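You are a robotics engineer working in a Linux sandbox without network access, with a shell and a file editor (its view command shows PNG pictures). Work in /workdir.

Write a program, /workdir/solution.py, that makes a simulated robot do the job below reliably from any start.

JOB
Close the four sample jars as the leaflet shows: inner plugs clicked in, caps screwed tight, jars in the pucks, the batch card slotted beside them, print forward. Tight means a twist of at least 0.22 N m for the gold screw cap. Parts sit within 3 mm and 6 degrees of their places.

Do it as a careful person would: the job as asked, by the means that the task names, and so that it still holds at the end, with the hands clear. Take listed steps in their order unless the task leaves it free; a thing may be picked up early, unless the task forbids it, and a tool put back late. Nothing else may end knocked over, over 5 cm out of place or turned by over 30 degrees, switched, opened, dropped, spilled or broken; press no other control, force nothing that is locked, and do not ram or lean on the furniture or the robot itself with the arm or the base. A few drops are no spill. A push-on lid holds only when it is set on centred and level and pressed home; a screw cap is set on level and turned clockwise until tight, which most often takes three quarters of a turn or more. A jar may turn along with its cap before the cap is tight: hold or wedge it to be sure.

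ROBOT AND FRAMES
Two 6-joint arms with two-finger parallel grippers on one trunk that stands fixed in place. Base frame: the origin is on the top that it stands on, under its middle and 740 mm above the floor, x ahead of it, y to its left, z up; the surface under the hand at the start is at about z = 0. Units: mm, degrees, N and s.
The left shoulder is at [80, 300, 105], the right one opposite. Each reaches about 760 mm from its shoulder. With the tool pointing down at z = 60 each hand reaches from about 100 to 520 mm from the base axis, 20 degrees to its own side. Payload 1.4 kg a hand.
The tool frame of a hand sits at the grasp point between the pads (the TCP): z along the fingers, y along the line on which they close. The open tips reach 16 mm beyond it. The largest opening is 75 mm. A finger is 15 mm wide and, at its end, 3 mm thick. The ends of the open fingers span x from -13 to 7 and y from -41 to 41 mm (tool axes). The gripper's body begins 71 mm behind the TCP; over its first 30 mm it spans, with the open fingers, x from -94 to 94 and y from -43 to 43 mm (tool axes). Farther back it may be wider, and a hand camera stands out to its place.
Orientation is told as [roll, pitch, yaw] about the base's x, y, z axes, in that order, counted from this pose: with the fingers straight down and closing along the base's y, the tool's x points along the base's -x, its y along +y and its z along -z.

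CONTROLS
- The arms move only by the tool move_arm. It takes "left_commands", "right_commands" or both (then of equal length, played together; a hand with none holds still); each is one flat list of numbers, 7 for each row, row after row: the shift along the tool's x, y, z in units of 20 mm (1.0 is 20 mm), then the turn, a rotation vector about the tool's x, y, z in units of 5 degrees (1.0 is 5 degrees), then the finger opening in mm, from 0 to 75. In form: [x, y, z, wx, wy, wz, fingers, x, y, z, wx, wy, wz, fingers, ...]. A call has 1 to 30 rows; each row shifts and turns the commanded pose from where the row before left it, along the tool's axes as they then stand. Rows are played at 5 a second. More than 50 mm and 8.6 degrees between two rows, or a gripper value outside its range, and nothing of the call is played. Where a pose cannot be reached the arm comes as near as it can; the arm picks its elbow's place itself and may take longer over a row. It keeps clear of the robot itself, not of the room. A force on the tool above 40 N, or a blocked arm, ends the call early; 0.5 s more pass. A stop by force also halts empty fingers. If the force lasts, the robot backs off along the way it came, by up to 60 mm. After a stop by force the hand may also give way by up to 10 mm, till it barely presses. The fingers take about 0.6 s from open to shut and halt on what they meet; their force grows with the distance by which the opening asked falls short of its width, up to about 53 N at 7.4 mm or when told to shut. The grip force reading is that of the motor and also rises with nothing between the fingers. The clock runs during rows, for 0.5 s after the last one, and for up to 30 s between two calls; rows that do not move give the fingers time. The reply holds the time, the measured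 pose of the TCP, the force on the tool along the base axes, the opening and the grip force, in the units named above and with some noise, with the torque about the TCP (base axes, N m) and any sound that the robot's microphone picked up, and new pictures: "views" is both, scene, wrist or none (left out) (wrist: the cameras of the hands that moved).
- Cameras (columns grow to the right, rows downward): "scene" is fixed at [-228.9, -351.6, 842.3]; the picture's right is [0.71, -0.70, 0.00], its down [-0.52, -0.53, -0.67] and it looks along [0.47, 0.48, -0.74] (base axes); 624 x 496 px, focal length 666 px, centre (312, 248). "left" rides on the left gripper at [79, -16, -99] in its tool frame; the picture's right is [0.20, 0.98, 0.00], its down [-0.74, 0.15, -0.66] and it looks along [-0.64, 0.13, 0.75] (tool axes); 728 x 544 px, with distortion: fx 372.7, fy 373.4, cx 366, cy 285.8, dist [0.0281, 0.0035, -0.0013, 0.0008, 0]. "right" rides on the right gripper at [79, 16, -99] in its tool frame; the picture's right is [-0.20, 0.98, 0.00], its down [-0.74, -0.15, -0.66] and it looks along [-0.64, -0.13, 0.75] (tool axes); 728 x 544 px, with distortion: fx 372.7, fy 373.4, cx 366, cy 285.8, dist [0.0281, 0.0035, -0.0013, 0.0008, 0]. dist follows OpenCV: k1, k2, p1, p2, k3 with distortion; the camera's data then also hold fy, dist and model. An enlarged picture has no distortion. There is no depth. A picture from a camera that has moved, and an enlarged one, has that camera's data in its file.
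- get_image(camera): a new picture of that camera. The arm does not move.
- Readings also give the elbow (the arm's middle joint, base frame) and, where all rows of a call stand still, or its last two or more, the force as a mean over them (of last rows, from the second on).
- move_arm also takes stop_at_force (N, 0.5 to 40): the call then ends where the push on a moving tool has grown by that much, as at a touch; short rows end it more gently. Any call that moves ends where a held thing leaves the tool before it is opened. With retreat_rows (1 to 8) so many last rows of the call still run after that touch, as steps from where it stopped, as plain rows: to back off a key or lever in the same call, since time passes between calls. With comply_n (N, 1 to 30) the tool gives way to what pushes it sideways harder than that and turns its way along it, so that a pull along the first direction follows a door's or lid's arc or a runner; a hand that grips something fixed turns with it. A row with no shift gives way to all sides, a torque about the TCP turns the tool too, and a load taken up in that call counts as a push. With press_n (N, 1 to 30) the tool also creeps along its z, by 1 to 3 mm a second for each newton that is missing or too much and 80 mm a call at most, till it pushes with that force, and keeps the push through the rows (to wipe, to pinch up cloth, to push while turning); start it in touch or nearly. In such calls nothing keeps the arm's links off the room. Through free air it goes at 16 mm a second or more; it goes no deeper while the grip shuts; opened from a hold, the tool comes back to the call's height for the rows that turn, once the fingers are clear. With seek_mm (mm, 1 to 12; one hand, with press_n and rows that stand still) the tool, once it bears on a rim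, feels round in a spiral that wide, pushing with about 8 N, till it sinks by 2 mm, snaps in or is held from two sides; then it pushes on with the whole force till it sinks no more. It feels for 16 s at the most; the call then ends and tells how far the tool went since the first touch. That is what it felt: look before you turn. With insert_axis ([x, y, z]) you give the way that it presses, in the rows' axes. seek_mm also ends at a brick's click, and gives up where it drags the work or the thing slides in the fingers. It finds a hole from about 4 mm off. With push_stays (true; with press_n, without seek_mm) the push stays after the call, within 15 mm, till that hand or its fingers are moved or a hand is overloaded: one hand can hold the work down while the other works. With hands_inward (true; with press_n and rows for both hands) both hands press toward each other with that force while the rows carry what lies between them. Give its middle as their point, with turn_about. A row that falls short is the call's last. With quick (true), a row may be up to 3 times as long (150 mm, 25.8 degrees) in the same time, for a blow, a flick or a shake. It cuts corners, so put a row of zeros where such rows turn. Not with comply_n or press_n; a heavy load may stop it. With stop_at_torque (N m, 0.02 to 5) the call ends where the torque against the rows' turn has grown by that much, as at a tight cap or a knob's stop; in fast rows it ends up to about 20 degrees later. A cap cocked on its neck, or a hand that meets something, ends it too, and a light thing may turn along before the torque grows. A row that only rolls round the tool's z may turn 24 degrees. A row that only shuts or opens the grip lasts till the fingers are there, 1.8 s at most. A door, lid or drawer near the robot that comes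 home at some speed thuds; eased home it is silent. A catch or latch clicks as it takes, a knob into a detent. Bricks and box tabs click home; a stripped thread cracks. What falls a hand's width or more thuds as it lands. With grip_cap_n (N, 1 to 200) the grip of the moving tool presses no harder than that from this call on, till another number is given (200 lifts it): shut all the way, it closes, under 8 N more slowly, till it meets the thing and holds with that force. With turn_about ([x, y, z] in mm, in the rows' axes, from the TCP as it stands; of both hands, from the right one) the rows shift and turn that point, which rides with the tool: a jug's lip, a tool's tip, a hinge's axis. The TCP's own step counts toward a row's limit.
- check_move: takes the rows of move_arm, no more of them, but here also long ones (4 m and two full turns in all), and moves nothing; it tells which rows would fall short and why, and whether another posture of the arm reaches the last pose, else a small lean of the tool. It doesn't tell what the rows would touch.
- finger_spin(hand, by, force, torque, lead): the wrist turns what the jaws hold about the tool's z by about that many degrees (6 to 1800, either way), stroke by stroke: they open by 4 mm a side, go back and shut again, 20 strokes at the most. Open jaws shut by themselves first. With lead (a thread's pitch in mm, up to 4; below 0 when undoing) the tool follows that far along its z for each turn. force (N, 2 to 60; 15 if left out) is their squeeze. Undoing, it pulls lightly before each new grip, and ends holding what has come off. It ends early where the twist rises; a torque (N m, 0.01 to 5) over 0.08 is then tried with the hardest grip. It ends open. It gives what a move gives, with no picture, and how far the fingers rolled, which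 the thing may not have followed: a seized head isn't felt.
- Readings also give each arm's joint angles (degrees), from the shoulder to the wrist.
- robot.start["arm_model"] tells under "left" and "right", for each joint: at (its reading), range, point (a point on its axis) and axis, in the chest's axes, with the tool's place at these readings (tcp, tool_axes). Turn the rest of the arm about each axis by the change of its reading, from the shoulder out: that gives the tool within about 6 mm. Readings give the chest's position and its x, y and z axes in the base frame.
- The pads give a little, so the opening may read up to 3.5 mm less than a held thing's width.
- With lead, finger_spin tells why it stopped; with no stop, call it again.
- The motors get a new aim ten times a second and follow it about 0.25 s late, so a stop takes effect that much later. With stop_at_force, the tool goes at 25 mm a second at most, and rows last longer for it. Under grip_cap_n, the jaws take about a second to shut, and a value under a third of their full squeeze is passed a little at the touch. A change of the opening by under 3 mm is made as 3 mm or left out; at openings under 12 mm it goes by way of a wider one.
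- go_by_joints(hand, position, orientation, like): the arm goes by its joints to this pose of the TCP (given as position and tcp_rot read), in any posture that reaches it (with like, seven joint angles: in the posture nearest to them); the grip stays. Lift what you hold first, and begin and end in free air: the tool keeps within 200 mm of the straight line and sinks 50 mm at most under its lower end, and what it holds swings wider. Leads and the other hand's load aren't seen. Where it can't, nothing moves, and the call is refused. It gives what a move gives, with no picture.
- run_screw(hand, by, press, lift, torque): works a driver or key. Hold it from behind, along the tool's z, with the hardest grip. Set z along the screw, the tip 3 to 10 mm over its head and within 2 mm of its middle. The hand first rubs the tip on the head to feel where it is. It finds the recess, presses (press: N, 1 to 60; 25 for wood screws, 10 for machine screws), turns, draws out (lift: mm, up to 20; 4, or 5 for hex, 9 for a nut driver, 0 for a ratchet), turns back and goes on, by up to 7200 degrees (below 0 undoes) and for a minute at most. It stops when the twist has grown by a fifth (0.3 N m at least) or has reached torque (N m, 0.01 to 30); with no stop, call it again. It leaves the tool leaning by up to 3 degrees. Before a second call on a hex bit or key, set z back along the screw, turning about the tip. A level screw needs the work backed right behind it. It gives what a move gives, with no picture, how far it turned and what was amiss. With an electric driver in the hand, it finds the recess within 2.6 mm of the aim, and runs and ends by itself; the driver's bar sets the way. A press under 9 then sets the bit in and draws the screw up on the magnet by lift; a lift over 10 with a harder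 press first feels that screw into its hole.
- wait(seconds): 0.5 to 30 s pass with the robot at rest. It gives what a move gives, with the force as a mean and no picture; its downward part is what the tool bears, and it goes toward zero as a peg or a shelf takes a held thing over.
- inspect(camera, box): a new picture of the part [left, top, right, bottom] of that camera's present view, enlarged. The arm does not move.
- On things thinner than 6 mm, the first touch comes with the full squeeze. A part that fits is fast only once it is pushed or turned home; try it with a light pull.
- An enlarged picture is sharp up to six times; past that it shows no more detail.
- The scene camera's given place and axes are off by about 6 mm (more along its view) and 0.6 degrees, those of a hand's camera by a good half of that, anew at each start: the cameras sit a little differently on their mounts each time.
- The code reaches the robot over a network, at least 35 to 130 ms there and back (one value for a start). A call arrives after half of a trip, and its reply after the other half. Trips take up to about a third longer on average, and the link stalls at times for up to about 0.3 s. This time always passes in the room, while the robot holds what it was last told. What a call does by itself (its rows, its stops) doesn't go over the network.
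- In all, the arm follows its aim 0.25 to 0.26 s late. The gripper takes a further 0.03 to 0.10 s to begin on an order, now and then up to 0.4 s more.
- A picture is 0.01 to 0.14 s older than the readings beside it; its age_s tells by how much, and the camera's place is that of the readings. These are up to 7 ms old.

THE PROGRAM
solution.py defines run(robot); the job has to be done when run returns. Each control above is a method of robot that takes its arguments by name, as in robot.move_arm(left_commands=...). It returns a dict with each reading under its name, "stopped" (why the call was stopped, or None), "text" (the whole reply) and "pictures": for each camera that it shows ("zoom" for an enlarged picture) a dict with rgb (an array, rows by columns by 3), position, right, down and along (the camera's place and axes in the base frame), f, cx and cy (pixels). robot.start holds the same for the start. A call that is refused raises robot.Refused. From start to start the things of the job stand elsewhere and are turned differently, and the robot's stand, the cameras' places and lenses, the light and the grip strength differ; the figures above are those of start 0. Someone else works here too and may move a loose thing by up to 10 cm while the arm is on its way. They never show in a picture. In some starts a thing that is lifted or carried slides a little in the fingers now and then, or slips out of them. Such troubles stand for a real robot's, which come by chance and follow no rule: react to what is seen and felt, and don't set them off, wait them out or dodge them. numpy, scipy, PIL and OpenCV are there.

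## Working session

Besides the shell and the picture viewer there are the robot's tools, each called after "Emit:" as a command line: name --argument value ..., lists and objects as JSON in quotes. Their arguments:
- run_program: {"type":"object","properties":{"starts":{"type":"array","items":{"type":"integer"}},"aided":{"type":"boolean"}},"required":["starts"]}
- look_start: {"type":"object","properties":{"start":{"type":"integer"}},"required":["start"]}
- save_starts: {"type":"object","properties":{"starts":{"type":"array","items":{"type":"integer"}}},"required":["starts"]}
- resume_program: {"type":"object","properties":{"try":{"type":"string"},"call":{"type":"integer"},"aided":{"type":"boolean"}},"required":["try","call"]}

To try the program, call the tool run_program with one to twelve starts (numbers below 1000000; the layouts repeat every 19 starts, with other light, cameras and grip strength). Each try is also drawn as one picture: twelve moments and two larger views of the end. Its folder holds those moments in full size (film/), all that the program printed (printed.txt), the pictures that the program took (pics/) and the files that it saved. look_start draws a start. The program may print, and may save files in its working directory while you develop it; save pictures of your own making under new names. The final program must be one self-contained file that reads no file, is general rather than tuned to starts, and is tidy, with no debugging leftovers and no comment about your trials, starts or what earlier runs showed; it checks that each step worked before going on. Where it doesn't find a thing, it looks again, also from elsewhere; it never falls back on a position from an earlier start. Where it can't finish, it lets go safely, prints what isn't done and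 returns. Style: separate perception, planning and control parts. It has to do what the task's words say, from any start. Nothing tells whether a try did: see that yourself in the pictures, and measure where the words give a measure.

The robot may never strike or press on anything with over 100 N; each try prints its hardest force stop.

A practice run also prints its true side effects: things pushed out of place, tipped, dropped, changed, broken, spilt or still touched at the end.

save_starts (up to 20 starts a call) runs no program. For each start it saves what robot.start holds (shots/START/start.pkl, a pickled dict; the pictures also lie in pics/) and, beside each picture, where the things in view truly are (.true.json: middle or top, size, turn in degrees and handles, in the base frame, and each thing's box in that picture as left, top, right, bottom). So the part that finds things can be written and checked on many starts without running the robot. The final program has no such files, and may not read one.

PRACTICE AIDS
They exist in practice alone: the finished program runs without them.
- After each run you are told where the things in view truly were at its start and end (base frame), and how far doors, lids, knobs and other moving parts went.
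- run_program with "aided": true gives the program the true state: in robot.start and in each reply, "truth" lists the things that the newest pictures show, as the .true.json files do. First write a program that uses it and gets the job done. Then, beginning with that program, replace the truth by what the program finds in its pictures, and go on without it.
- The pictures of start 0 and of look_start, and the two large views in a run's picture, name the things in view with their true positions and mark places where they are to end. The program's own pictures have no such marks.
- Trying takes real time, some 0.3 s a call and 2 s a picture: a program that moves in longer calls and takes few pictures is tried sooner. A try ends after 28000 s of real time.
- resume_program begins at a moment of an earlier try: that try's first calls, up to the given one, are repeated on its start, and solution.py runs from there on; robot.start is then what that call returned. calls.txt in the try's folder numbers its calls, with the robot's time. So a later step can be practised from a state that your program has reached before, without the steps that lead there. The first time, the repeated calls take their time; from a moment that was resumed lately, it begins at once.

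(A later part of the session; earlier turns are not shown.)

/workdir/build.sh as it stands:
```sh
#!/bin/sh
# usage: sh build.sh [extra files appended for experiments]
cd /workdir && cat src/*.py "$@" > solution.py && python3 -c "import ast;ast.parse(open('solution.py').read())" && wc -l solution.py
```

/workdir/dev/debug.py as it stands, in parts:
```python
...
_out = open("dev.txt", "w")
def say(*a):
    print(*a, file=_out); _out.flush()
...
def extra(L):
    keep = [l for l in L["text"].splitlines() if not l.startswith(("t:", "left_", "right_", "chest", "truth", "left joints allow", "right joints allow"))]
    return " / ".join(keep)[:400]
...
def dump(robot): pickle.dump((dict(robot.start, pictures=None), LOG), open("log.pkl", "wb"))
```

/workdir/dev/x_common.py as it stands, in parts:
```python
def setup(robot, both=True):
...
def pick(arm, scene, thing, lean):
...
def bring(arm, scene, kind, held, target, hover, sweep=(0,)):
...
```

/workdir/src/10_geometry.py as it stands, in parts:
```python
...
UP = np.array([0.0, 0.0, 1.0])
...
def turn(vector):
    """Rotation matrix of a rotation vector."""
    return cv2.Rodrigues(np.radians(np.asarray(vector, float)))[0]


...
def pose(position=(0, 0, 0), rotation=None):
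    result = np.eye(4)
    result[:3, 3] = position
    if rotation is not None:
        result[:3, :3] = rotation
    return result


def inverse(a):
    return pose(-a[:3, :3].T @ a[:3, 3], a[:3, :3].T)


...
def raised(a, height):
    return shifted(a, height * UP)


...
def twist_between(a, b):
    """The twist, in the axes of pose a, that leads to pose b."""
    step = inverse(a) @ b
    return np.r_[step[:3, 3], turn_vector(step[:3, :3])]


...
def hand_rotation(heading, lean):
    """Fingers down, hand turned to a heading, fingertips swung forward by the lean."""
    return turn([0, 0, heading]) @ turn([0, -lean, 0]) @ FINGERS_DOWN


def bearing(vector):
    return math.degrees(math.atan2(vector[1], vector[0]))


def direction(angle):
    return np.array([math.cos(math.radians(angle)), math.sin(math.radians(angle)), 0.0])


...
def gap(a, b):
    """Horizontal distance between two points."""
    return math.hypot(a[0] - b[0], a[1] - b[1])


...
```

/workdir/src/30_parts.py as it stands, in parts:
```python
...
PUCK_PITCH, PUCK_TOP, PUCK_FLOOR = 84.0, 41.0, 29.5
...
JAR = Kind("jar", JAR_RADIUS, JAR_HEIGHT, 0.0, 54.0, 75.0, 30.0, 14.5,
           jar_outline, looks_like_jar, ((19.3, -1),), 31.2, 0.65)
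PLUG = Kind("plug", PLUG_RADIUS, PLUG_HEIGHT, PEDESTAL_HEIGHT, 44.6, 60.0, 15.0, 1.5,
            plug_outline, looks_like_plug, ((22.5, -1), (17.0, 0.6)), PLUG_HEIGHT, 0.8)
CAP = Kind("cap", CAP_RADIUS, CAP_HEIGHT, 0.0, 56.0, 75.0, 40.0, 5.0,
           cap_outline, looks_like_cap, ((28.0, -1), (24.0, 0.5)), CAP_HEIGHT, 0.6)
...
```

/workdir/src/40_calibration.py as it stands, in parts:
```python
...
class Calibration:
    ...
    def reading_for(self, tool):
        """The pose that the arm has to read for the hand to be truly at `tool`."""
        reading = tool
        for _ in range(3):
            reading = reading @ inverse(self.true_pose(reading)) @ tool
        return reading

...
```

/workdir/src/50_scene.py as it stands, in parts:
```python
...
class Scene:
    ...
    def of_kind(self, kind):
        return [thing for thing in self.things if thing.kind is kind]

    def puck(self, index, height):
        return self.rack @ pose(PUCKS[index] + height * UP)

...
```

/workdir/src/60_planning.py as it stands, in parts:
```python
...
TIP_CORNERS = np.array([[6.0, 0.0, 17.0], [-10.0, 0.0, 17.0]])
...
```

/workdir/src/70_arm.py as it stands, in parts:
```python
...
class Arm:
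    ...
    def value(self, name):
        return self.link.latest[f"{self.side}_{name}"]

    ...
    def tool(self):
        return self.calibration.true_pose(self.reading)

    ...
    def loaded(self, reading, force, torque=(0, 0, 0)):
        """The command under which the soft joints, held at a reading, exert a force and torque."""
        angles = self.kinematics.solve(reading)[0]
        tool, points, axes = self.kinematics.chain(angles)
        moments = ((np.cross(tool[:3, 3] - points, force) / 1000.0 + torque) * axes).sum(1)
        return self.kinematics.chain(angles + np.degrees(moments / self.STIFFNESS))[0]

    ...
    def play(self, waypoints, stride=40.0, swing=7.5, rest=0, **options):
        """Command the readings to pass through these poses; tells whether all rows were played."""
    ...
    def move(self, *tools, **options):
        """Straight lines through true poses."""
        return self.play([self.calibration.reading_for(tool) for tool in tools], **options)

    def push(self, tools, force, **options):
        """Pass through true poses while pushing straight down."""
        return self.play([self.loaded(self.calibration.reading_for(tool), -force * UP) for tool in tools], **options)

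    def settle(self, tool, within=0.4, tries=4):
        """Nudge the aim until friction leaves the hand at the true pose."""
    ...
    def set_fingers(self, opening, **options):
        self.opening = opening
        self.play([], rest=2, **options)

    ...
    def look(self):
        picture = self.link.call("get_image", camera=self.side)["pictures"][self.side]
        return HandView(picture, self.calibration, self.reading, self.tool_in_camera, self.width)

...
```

```bash
cd /workdir && d=$(ls -d runs/* | tail -1); echo $d; cat $d/dev.txt | sed -n '14,$p' | sed 's/, (.card.*//' | cut -c1-260
```

```text
runs/010_start14
[63.1] hover l tool [421.9 328.2  79.7] miss [ 1.   1.9  2.2 -0.4  0.5  0.2] F [-0.9, -0.7, -1.7]  T [0.02, -0.03, 0.03] w 52.6 28.5 | 
[64.7] jar down l tool [422.2 329.1  62.7] miss [-1.5  0.3 -3.  -0.   0.1 -0. ] F [2.0, -0.4, 4.2]  T [0.01, 0.13, 0.03] w 52.6 29.0 | 
    part off [0.67 0.22 0.26 0.01 0.07 0.05]
 aim plug 0.96 132 seen [250.87 461.89  20.29] tilt [-0.08 -0.  ] new [250.94 461.89] z after 20.21
plug width at 8.1 37.6 0.1
plug width at 7.1 38.8 0.1
plug width at 5.1 43.1 7.8
plug width at 2.4 43.3 6.2
plug width at 0.0 43.3 9.4
 aim plug_far 0.94 130 seen [251.17 462.66  20.22] tilt [-0.09  0.06] new [251.22 462.67] z after 20.17
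 aim plug_near 0.95 133 seen [251.54 462.19  20.48] tilt [-0.35 -0.22] new [251.4  462.04] z after 20.27
[113.5] hover l tool [247.  460.3  50.8] miss [ 0.6 -1.   0.2  0.1 -0.   0.3] F [-1.0, -0.8, 0.2]  T [0.0, 0.02, -0.01] w 60.2 0.0 | 
[114.5] down True l tool [247.8 459.9  40. ] miss [-0.7 -0.4 -0.5  0.1 -0.2  0.2] F [-0.3, 1.0, 1.3]  T [-0.01, 0.03, -0.01] w 60.2 0.1 | 
  off [ 1.27 -0.45  0.22  0.23  0.3  -0.17]
[119.7] shut l tool [246.3 459.2  39.2] miss [-0.1  0.1  0.5 -0.   0.  -0. ] F [0.1, -0.3, 0.1] [0.02, 0.04, 0.2] T [0.01, 0.01, 0.02] w 43.1 12.9 | 
[121.2] lifted l tool [246.5 459.1  77.5] miss [ 1.5 -0.6  1.7  0.2  0.2  0. ] F [0.3, -0.8, -0.3]  T [0.03, -0.01, -0.01] w 43.1 13.6 | 
 held held 0.86 103 [-0.19 -0.6   0.53  0.09 -0.32  0.  ] rack True
 held hover0 0.86 103 [-0.22 -0.04  0.2   0.18  0.23  0.  ] rack True
  off [ 0.23  0.75  0.15  0.28  0.04 -0.23]
 held hover1 0.82 98 [ 0.62  0.13 -0.54 -0.29 -0.44 -0.  ] rack True
  off [ 0.95 -0.12  0.38 -0.4  -0.51  0.01]
[133.3] hover l tool [418.9 330.9  95.6] miss [ 0.8 -0.1  0.  -0.  -0.4  0.1] F [-1.6, -0.4, -0.8]  T [0.06, -0.01, 0.01] w 43.1 13.3 | 
[135.0] plug down l tool [418.8 331.   86.9] miss [-0.8 -0.  -4.  -0.1 -0.2 -0.1] F [1.1, 0.6, 3.4]  T [-0.03, 0.05, -0.01] w 43.1 13.6 | 
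    part off [ 0.02 -0.07  3.04  0.1  -0.22  0.11]
 held down 0.87 105 [-0.15 -0.05  0.13  0.26  0.08  0.  ] rack True
[137.8] up l tool [416.5 330.8 116.4] miss [ 1.8 -0.2  2.4  0.   0.4  0. ] F [-0.1, 0.8, -0.1]  T [-0.03, 0.01, -0.02] w 60.0 0.2 | 
plug in set 0.88 [-0.06  0.3   2.6   0.19 -0.4   0.  ]
[(' jar', [420.0, 332.0, 51.0], [30.0, 71.0], 67.0, 0)
[148.0] press 0 l tool [427.8 332.3  91.2] miss [-1.2  0.8 -1.3 -0.  -0.2  0.1] F [0.9, -0.5, 1.8] [1.78, 0.26, 1.88] T [0.01, 0.04, 0.03] w 0.4 0.1 | 
    off [ 0.79  0.7   1.53  0.05 -0.19 -0.1 ]
[149.6] press 4 l tool [427.7 333.4  90.4] miss [-7.1  2.2 -8.8 -0.1 -2.1 -0. ] F [-3.8, -0.7, 3.5] [1.04, -0.01, 5.26] T [-0.05, -0.02, 0.04] w 0.4 0.1 | 
    off [ 0.62  1.77  0.73  0.05 -0.19  0.  ]
[151.1] press 8 l tool [427.5 332.1  89.7] miss [-12.8   1.2 -16.6  -0.2  -4.2   0.1] F [0.2, 0.6, 8.1] [1.28, 0.08, 8.73] T [-0.02, 0.02, -0.01] w 0.4 0.0 | 
    off [ 0.48  0.47  0.03  0.06 -0.28 -0.1 ]
[152.7] press 12 l tool [427.1 332.1  89.3] miss [-17.9   1.6 -24.8  -0.2  -6.1  -0. ] F [0.0, 0.0, 12.2] [0.72, 0.26, 12.34] T [0.01, 0.04, -0.01] w 0.4 0.0 | 
    off [ 0.08  0.45 -0.36 -0.04 -0.29 -0.02]
[154.2] press 16 l tool [426.9 331.9  88.7] miss [-22.9   1.7 -32.9  -0.1  -7.7   0.1] F [0.3, -0.7, 14.9] [-0.33, -0.12, 15.18] T [-0.02, 0.0, 0.02] w 0.4 0.1 | 
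    off [-0.11  0.24 -0.94 -0.16 -0.   -0.14]
[155.8] press 20 l tool [427.5 331.8  87.4] miss [-28.3   1.9 -40.2  -0.1  -9.3  -0. ] F [0.1, 0.1, 18.5] [0.28, 0.42, 18.98] T [-0.02, 0.03, 0.0] w 0.4 0.2 | heard: snap
    off [ 0.4   0.23 -2.31 -0.28  0.29 -0.06]
[157.6] press 25 l tool [426.2 331.7  86.1] miss [-32.7   2.2 -50.1  -0.1 -11.6  -0.1] F [-0.2, -0.1, 22.7] [0.82, -0.17, 22.47] T [-0.03, 0.06, -0.01] w 0.4 0.0 | 
    off [-0.89  0.12 -3.59 -0.38  0.38  0.01]
[159.3] press 30 l tool [425.2 331.1  82.5] miss [-37.    1.8 -57.7  -0.  -13.5   0. ] F [0.8, 0.3, 26.1] [0.99, 0.61, 26.33] T [-0.05, 0.04, -0.01] w 0.4 0.0 | 
    off [-1.89 -0.57 -7.14 -0.62  0.96 -0.12]
plug in pressed 0.84 [-0.13  0.1   1.56  0.18 -0.21 -0.  ]
[(' jar', [420.0, 332.0, 51.0], [30.0, 71.0], 67.0, 0)
 aim cap_far 0.92 125 seen [222.5   90.69  -0.81] tilt [-0.02 -0.14] new [222.38  90.68] z after -0.61
 aim cap_near 0.81 111 seen [222.75  90.47   0.08] tilt [-0.23  0.35] new [222.69  90.56] z after 0.02
[174.3] hover l tool [219.4  93.8  45.2] miss [ 1.1 -0.4 -0.3 -0.3  0.  -0.1] F [-0.9, 0.5, -0.8]  T [-0.04, 0.0, 0.04] w 75.0 0.1 | 
[175.8] down True l tool [219.8  95.   24.3] miss [ 0.3  0.5 -1.5 -0.  -0.2 -0. ] F [-1.6, 1.8, -0.1]  T [0.02, 0.0, 0.05] w 75.0 0.0 | 
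  off [ 0.02 -0.29  0.1  -0.01  0.29  0.09]
[179.6] shut l tool [220.2  94.1  23.3] miss [ 0.9  0.3  0.6 -0.1 -0.   0.2] F [-0.1, -0.3, -0.4] [-0.03, 0.03, -0.22] T [0.0, 0.03, 0.04] w 54.9 37.9 | 
[181.2] lifted l tool [218.5  96.4  61. ] miss [3.  0.2 1.3 0.  0.5 0.1] F [0.3, 0.1, -0.6]  T [0.0, -0.01, 0.0] w 54.9 38.2 | 
 held held 0.75 81 [ 0.4   0.16 -0.06 -0.01 -0.72 -0.  ] rack True
 held hover0 0.95 103 [-0.02  0.07 -0.17  0.11  0.33 -0.  ] rack True
  off [ 0.98  0.84 -0.85  0.33  0.28  0.24]
 held hover1 0.87 94 [ 0.09  0.01 -0.06  0.02 -0.04  0.  ] rack True
  off [ 0.11 -0.56  0.66 -0.23 -0.15 -0.  ]
[196.2] hover l tool [420.1 329.2 100.2] miss [-0.1  2.7  1.4  0.   0.4 -0.3] F [-5.0, -0.8, -2.0]  T [0.0, -0.02, 0.01] w 54.9 37.8 | 
[199.4] cap down l tool [420.8 329.5  81.8] miss [ -6.8  -1.4 -12.3   0.8  -2.   -0.1] F [1.3, 0.7, 7.1]  T [-0.02, 0.25, 0.04] w 54.9 38.0 | 
    part off [ 0.51  0.71  4.39  0.16 -0.45 -0.04]
[(' jar', [419.0, 332.0, 51.0], [30.0, 71.0], 67.0, 0)
 held down 0.93 101 [-0.01 -0.07  0.69 -0.08  0.19 -0.  ] rack True
[202.1] turn 0 -30 True l tool [420.  331.8  81.4] miss [-14.2   1.6 -19.4  -0.1  -4.4  -0.4] F [0.3, -1.1, 10.4]  T [0.2, 0.1, 0.09] w 55.1 37.8 | 
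    part off [-0.07  0.68 -0.83 -0.16  0.1   0.34]
[204.0] turn 0 -60 True l tool [420.  332.8  81.2] miss [-11.8   5.5 -20.5  -2.3  -4.   -0.3] F [-0.1, -0.2, 8.9]  T [0.09, 0.1, 0.03] w 55.1 37.3 | 
    part off [-0.05 -0.86 -0.26 -0.41 -0.33  0.71]
[206.0] turn 0 -90 True l tool [421.2 333.8  80.8] miss [ -7.7   7.6 -21.2  -3.9  -2.    0.2] F [-1.0, -1.7, 7.8]  T [0.15, 0.11, 0.06] w 55.1 38.0 | 
    part off [ 0.8  -1.6  -0.38 -0.25 -0.39  0.46]
[208.0] turn 0 -120 True l tool [422.9 334.   80.5] miss [ -3.8   7.1 -22.1  -3.9   0.2   0.5] F [1.2, 0.3, 10.6]  T [-0.13, -0.15, 0.02] w 55.1 37.2 | 
    part off [ 2.08 -1.69 -0.3  -0.34 -0.49  0.26]
[(' jar', [419.0, 332.0, 51.0], [30.0, 71.0], 59.0, 0)
[219.2] turn 1 -30 True l tool [418.8 330.4  79. ] miss [-13.    0.4 -18.9   0.1  -4.2  -0.6] F [-2.3, -0.6, 7.3]  T [0.18, 0.01, 0.07] w 55.1 37.6 | 
    part off [-1.45 -0.59 -1.5  -0.35  0.36  0.49]
[221.1] turn 1 -60 True l tool [419.3 333.3  78.4] miss [-11.1   5.8 -20.2  -2.3  -3.9  -0.2] F [-1.1, 0.1, 9.4]  T [0.12, -0.04, 0.03] w 55.1 37.8 | 
    part off [-0.97 -0.73 -0.57 -0.43 -0.2   0.6 ]
[223.1] turn 1 -90 True l tool [420.7 334.   78.2] miss [ -7.4   7.5 -21.4  -3.8  -2.3  -0.2] F [0.1, -1.1, 9.0]  T [0.06, 0.1, 0.06] w 55.1 37.9 | 
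    part off [ 0.48 -1.93 -0.22 -0.38 -0.67  0.83]
[225.1] turn 1 -120 True l tool [422.5 334.5  78. ] miss [ -3.3   6.8 -22.2  -3.9   0.1   0.3] F [0.0, -0.6, 10.3]  T [-0.07, 0.01, 0.05] w 55.1 37.7 | 
    part off [ 1.58 -2.11 -0.21 -0.37 -0.59  0.45]
[(' jar', [419.0, 332.0, 51.0], [30.0, 71.0], 41.0, 0)
[235.8] turn 2 -30 True l tool [418.8 329.7  77.3] miss [-13.2  -0.4 -19.7  -0.1  -4.2  -0.7] F [1.1, 0.3, 10.1]  T [0.02, 0.18, 0.05] w 54.9 40.4 | 
    part off [-1.58 -1.24 -0.7  -0.15  0.38  0.62]
[238.2] turn 2 -60 True l tool [419.  332.4  76.7] miss [-11.3   4.8 -20.2  -2.4  -3.5  -0.7] F [-1.4, 0.0, 9.4]  T [0.12, 0.05, 0.11] w 54.9 39.7 | 
    part off [-1.06 -1.66 -0.59 -0.34  0.22  1.11]
[240.1] turn 2 -90 True l tool [420.4 334.   76.6] miss [ -7.4   7.4 -21.5  -3.9  -1.9   0. ] F [-2.0, 0.2, 9.0]  T [-0.05, -0.11, 0.04] w 54.9 40.2 | 
    part off [ 0.2  -2.12 -0.12 -0.29 -0.26  0.64]
[242.1] turn 2 -120 True l tool [422.8 334.9  76.6] miss [ -3.    7.3 -22.6  -4.    0.2   0.1] F [0.1, 0.2, 9.9]  T [-0.03, -0.21, 0.06] w 54.9 40.2 | 
    part off [ 1.23 -1.66  0.03 -0.28 -0.49  0.66]
[(' jar', [419.0, 333.0, 51.0], [30.0, 71.0], -41.0, 0)
[252.4] turn 3 -30 True l tool [418.5 330.9  75.1] miss [-13.    0.9 -18.8  -0.   -4.3  -0.7] F [0.0, -1.6, 6.0]  T [0.06, 0.1, 0.08] w 54.9 39.5 | 
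    part off [-1.73 -0.01 -1.55 -0.26  0.28  0.69]
[254.4] turn 3 -60 True l tool [418.8 332.6  74.3] miss [-11.2   5.1 -20.   -2.4  -3.8  -0.3] F [0.4, -0.1, 9.2]  T [-0.07, 0.25, 0.06] w 54.9 39.7 | 
    part off [-1.17 -1.51 -0.77 -0.34 -0.08  0.7 ]
[256.4] turn 3 -90 True l tool [420.8 334.7  73.6] miss [ -7.1   8.2 -21.   -3.8  -1.7   0.1] F [-0.3, 0.0, 8.4]  T [0.1, -0.12, -0.02] w 54.9 38.7 | 
    part off [-0.2  -1.46 -0.66 -0.39 -0.06  0.52]
[258.3] turn 3 -120 True l tool [422.9 335.9  73.5] miss [ -2.1   7.7 -22.7  -4.2   0.5   0.5] F [-1.1, -0.4, 8.2]  T [0.05, -0.18, 0.04] w 54.7 39.0 | 
    part off [ 0.15 -1.44 -0.1  -0.08 -0.19  0.29]
[(' jar', [420.0, 333.0, 51.0], [30.0, 71.0], -149.0, 0)
[269.4] turn 4 -30 True l tool [417.2 329.8  73. ] miss [-12.   -0.2 -19.9  -0.   -4.2  -0.5] F [0.1, -0.3, 8.2]  T [0.02, 0.16, 0.0] w 54.5 39.4 | 
    part off [-3.11 -1.11 -0.58 -0.25  0.38  0.49]
[271.4] turn 4 -60 True l tool [418.  332.6  72.4] miss [-10.6   4.8 -20.2  -2.2  -3.7  -0.1] F [-0.3, 0.3, 9.7]  T [-0.17, 0.15, 0.06] w 54.5 39.6 | 
    part off [-1.93 -1.91 -0.57 -0.44  0.02  0.48]
[273.3] turn 4 -90 True l tool [420.3 334.   71.8] miss [ -7.4   7.6 -21.   -3.9  -2.1  -0.1] F [0.3, 0.3, 10.6]  T [-0.21, 0.16, 0.0] w 54.5 39.0 | 
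    part off [ 0.17 -2.19 -0.52 -0.3  -0.46  0.83]
[275.7] turn 4 -120 True l tool [422.4 334.8  72.1] miss [ -3.1   7.2 -22.8  -4.4   0.   -0.4] F [0.9, 0.3, 10.0]  T [-0.17, 0.21, 0.08] w 54.5 39.3 | 
    part off [ 1.34 -1.95  0.33 -0.01 -0.69  1.2 ]
[(' jar', [420.0, 331.0, 51.0], [30.0, 71.0], 103.0, 0)
[(' jar', [416.0, 332.0, 85.0], [64.0, 106.0], 104.0, 0)
```

```bash
cd /workdir
python3 - <<'E'
p='src/70_arm.py'; s=open(p).read()
s=s.replace('''        """Pass through true poses while pushing straight down."""
        return self.play([self.loaded(self.calibration.reading_for(tool), -force * UP) for tool in tools], **options)''','''        """Pass through true poses while exerting a force."""
        return self.play([self.loaded(self.calibration.reading_for(tool), force, torque) for tool in tools], **options)''').replace("def push(self, tools, force, **options)","def push(self, tools, force, torque=(0, 0, 0), **options)")
open(p,'w').write(s)
E
cat >> dev/x_common.py <<'E'

def quiet(on):
    global say
    if on: say = lambda *a: None
    else: say = lambda *a: (print(*a, file=_out), _out.flush())

def yaws(link, at):
    T = [t for t in link.robot.get_image(camera="scene").get("truth", []) + link.robot.get_image(camera="left").get("truth", []) if gap(t["centre"], at) < 40]
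    return {t["name"][-3:]: (t["yaw"], t["foot_top_z"][1], t["tilt"]) for t in T}

def prepare(robot, idx, lean=12):
    link, scene, (L, R) = setup(robot, False)
    quiet(True)
    near = lambda kind: min(scene.of_kind(kind), key=lambda t: abs(gap(t.position, L.kinematics.base) - 260))
    held = pick(L, scene, near(JAR), lean)
    part, held = bring(L, scene, JAR, held, scene.puck(idx, PUCK_FLOOR), 17)
    L.move(raised(part, -3) @ inverse(held), stride=5)
    L.set_fingers(75); L.move(raised(L.tool, 45), stride=15, rest=1); scene.stacks[idx].append(JAR)
    held = pick(L, scene, near(PLUG), lean)
    part, held = bring(L, scene, PLUG, held, scene.puck(idx, 66.4), 10)
    L.move(part @ inverse(held), stride=3, rest=1)
    L.set_fingers(60); L.move(raised(L.tool, 15), stride=15)
    L.set_fingers(0, grip_cap_n=10)
    top = raised(part, 7) @ pose(-hand_rotation(0, lean) @ TIP_CORNERS[0], hand_rotation(0, lean))
    L.move(raised(top, 10), stride=15); L.settle(raised(top, 10))
    quiet(False)
    for f in (0, 8, 12, 16, 20, 25, 30, 35):
        L.push([top], -f * UP, stride=4, rest=1)
        if "snap" in link.latest["text"]: say("snap at", f, L.value("force")); break
    quiet(True)
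    L.move(top, raised(top, 35), stride=15)
    held = pick(L, scene, near(CAP), lean)
    part, held = bring(L, scene, CAP, held, scene.puck(idx, 58.0), 20, (0, -60, -120))
    quiet(False)
    return link, scene, L, R, part, held

def axial(L, axis):
    F = np.array(L.link.latest.get("left_mean force") or L.value("force")); T = np.array(L.value("ft_torque"))
    return (T + np.cross(L.tool[:3, 3] - axis, F) / 1000)[2]
E
cat > dev/x4.py <<'E'


def run(robot):
    link, scene, L, R, part, held = prepare(robot, 1)
    axis = part[:3, 3]; out = direction(bearing(axis - L.kinematics.base))
    z = [0.0]
    P = lambda a, up=0: raised(part, z[0] + up) @ pose(rotation=turn([0, 0, a])) @ inverse(held)
    T = []
    for a in range(-15, -121, -15): L.move(*[P(b, 20) for b in (a + 10, a + 5, a)]); T.append(axial(L, axis))
    say("free air", np.array(T)); L.move(*[P(b, 20) for b in range(-120, 1, 6)]); L.move(P(0, 3), P(0), stride=4)
    L.set_fingers(0, grip_cap_n=200)
    for n, (fz, fx, span) in enumerate([(8, 0, 120), (8, 0, 120), (8, 0, 120), (10, 0, 60), (20, 0, 60), (30, 0, 60), (20, 15, 60), (20, -15, 60), (25, 25, 60)]):
        F = -fz * UP + fx * out; T = []; Z = []
        L.push([P(0)], F, stride=8)
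        for a in range(-15, -span - 1, -15):
            ok = L.push([P(b) for b in (a + 10, a + 5, a)], F); T.append(axial(L, axis)); Z.append(twist_between(P(a), L.tool))
        say(fz, fx, "T", np.array(T), "F", L.value("force"), "off", Z[-1].round(1), "w", L.width, L.value("finger_force"), extra(link.latest), yaws(link, axis))
        if n < 3: z[0] -= 0.8
        L.move(P(a), stride=10); L.set_fingers(70)
        L.move(*[P(b) for b in np.linspace(a, 0, 17)]); L.settle(P(0)); L.set_fingers(0)
    L.set_fingers(75); L.move(raised(L.tool, 40), rest=1); L.look(); say(yaws(link, axis))
    dump(robot)
E
sh build.sh dev/debug.py dev/x_common.py dev/x4.py
```

```text
1283 solution.py
```

Emit:
run_program --starts '[14]' --aided true

```text
start 14: the program ran to its end; ended at 354 s after 285 calls; force stops 0; side effects: none; picture: runs/011_start14/film.png
truly, at the start (base frame, mm): sample jar middle [234.0, 332.0, 21.0], turned 86.0 degrees; sample jar middle [292.0, 241.0, 21.0], turned 4.0 degrees; sample jar middle [178.0, 173.0, 21.0], turned -93.0 degrees; sample jar middle [316.0, 138.0, 21.0], turned -163.0 degrees; batch card middle [514.0, -51.0, 47.0], turned -92.0 degrees; white inner plug middle [268.0, 521.0, 24.0], turned -112.0 degrees; gold screw cap middle [222.0, 88.0, 11.0], turned -110.0 degrees; white inner plug middle [244.0, 460.0, 24.0], turned -112.0 degrees; gold screw cap middle [116.0, 77.0, 11.0], turned -99.0 degrees; white inner plug middle [329.0, 496.0, 24.0], turned -112.0 degrees; gold screw cap middle [352.0, -3.0, 11.0], turned 85.0 degrees; white inner plug middle [305.0, 435.0, 24.0], turned -112.0 degrees; gold screw cap middle [216.0, -100.0, 11.0], turned 150.0 degrees; plug board middle [286.0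, 478.0, 10.0], turned -112.0 degrees; card stand middle [514.0, -51.0, 14.0], turned -92.0 degrees
truly, at the end (base frame, mm): sample jar middle [234.0, 332.0, 21.0], turned 86.0 degrees; sample jar middle [421.0, 332.0, 61.0], turned 59.0 degrees; sample jar middle [178.0, 173.0, 21.0], turned -93.0 degrees; sample jar middle [316.0, 138.0, 21.0], turned -163.0 degrees; batch card middle [514.0, -51.0, 47.0], turned -92.0 degrees; gold screw cap middle [435.0, 340.0, 66.0], turned 59.0 degrees; gold screw cap middle [116.0, 77.0, 11.0], turned -99.0 degrees; white inner plug middle [329.0, 496.0, 24.0], turned -112.0 degrees; gold screw cap middle [352.0, -3.0, 11.0], turned 85.0 degrees; white inner plug middle [305.0, 435.0, 24.0], turned -112.0 degrees; gold screw cap middle [216.0, -100.0, 11.0], turned 150.0 degrees; leaflet middle [642.0, 298.0, 133.0], turned -94.0 degrees; plug board middle [286.0, 478.0, 10.0], turned -112.0 degrees; card stand middle [514.0, -51.0, 14.0], turned -92.0 degrees
```

```bash
cd /workdir && d=$(ls -d runs/* | tail -1); echo $d; cat $d/dev.txt | cut -c1-300
```

```text
runs/011_start14
rack [423.87 288.13] plug(251,461) cap(115,81) plug(338,496) plug(312,435) cap(221,90) plug(277,523) jar(180,177) jar(295,242) jar(315,138) card(509,-53) cap(211,-98) cap(350,-4) jar(239,335)
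snap at 20 [0.5, -1.1, 18.9]
free air [ 0.04  0.03  0.06  0.06  0.03 -0.    0.05  0.02]
8 0 T [0.06 0.05 0.05 0.09 0.06 0.09 0.01 0.06] F [2.9, 0.3, 8.0] off [-1.3 -1.1  1.2  0.4 -1.  -0.8] w 54.9 50.9  {'jar': (41.0, 71.0, 0), 'cap': (-141.0, 81.0, 0)}
8 0 T [0.12 0.05 0.09 0.08 0.08 0.08 0.04 0.03] F [-2.0, -0.5, 6.0] off [-0.4 -1.7  1.7  0.5 -0.6 -0.7] w 54.9 51.1  {'jar': (27.0, 72.0, 1), 'cap': (99.0, 80.0, 1)}
8 0 T [0.08 0.08 0.08 0.15 0.05 0.06 0.06 0.1 ] F [-1.0, -0.4, 6.5] off [-0.3 -1.2  1.5  0.5 -0.5 -0.9] w 54.9 50.7  {'jar': (-43.0, 71.0, 0), 'cap': (-20.0, 79.0, 1)}
10 0 T [0.08 0.15 0.18 0.1 ] F [-1.7, -1.5, 9.3] off [ 1.3 -0.2  0.2  0.7  0.9 -0.8] w 54.9 51.3  {'jar': (-99.0, 72.0, 1), 'cap': (-80.0, 79.0, 1)}
20 0 T [0.21 0.26 0.22 0.27] F [0.3, -2.4, 17.4] off [ 1.9 -0.6  2.3  0.8  1.1 -1.4] w 54.9 51.0  {'jar': (-155.0, 72.0, 1), 'cap': (-139.0, 79.0, 1)}
30 0 T [0.2  0.21 0.26 0.3 ] F [-0.6, -3.7, 23.5] off [ 5.2 -1.7  6.7  1.   2.4 -2.1] w 54.7 50.5  {'jar': (154.0, 71.0, 0), 'cap': (165.0, 79.0, 0)}
20 15 T [0.22 0.27 0.29 0.22] F [-13.0, -2.1, 18.0] off [-5.9  2.6  0.4  1.  -0.9 -1.9] w 54.7 51.0  {'jar': (97.0, 76.0, 5), 'cap': (106.0, 84.0, 5)}
20 -15 T [0.32 0.26 0.31 0.29] F [12.2, 0.0, 18.3] off [ 8.8 -3.8 -0.7  2.2  2.9 -3.5] w 54.5 51.4  {'jar': (40.0, 75.0, 5), 'cap': (48.0, 83.0, 5)}
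25 25 T [-0.03 -0.01  0.   -0.01] F [2.1, 1.0, -0.7] off [-38.9   7.4  -2.5  -2.6  -8.9  -8.2] w 55.1 50.7 stops so far: 5 / stopped in row 7 (left hand): the arm was blocked; the commanded pose is now the measured one {'jar': (-12.0, 110.0, 58), 'cap': (-11.0, 115.0, 58)}
{'jar': (59.0, 96.0, 72), 'cap': (59.0, 100.0, 72)}
```

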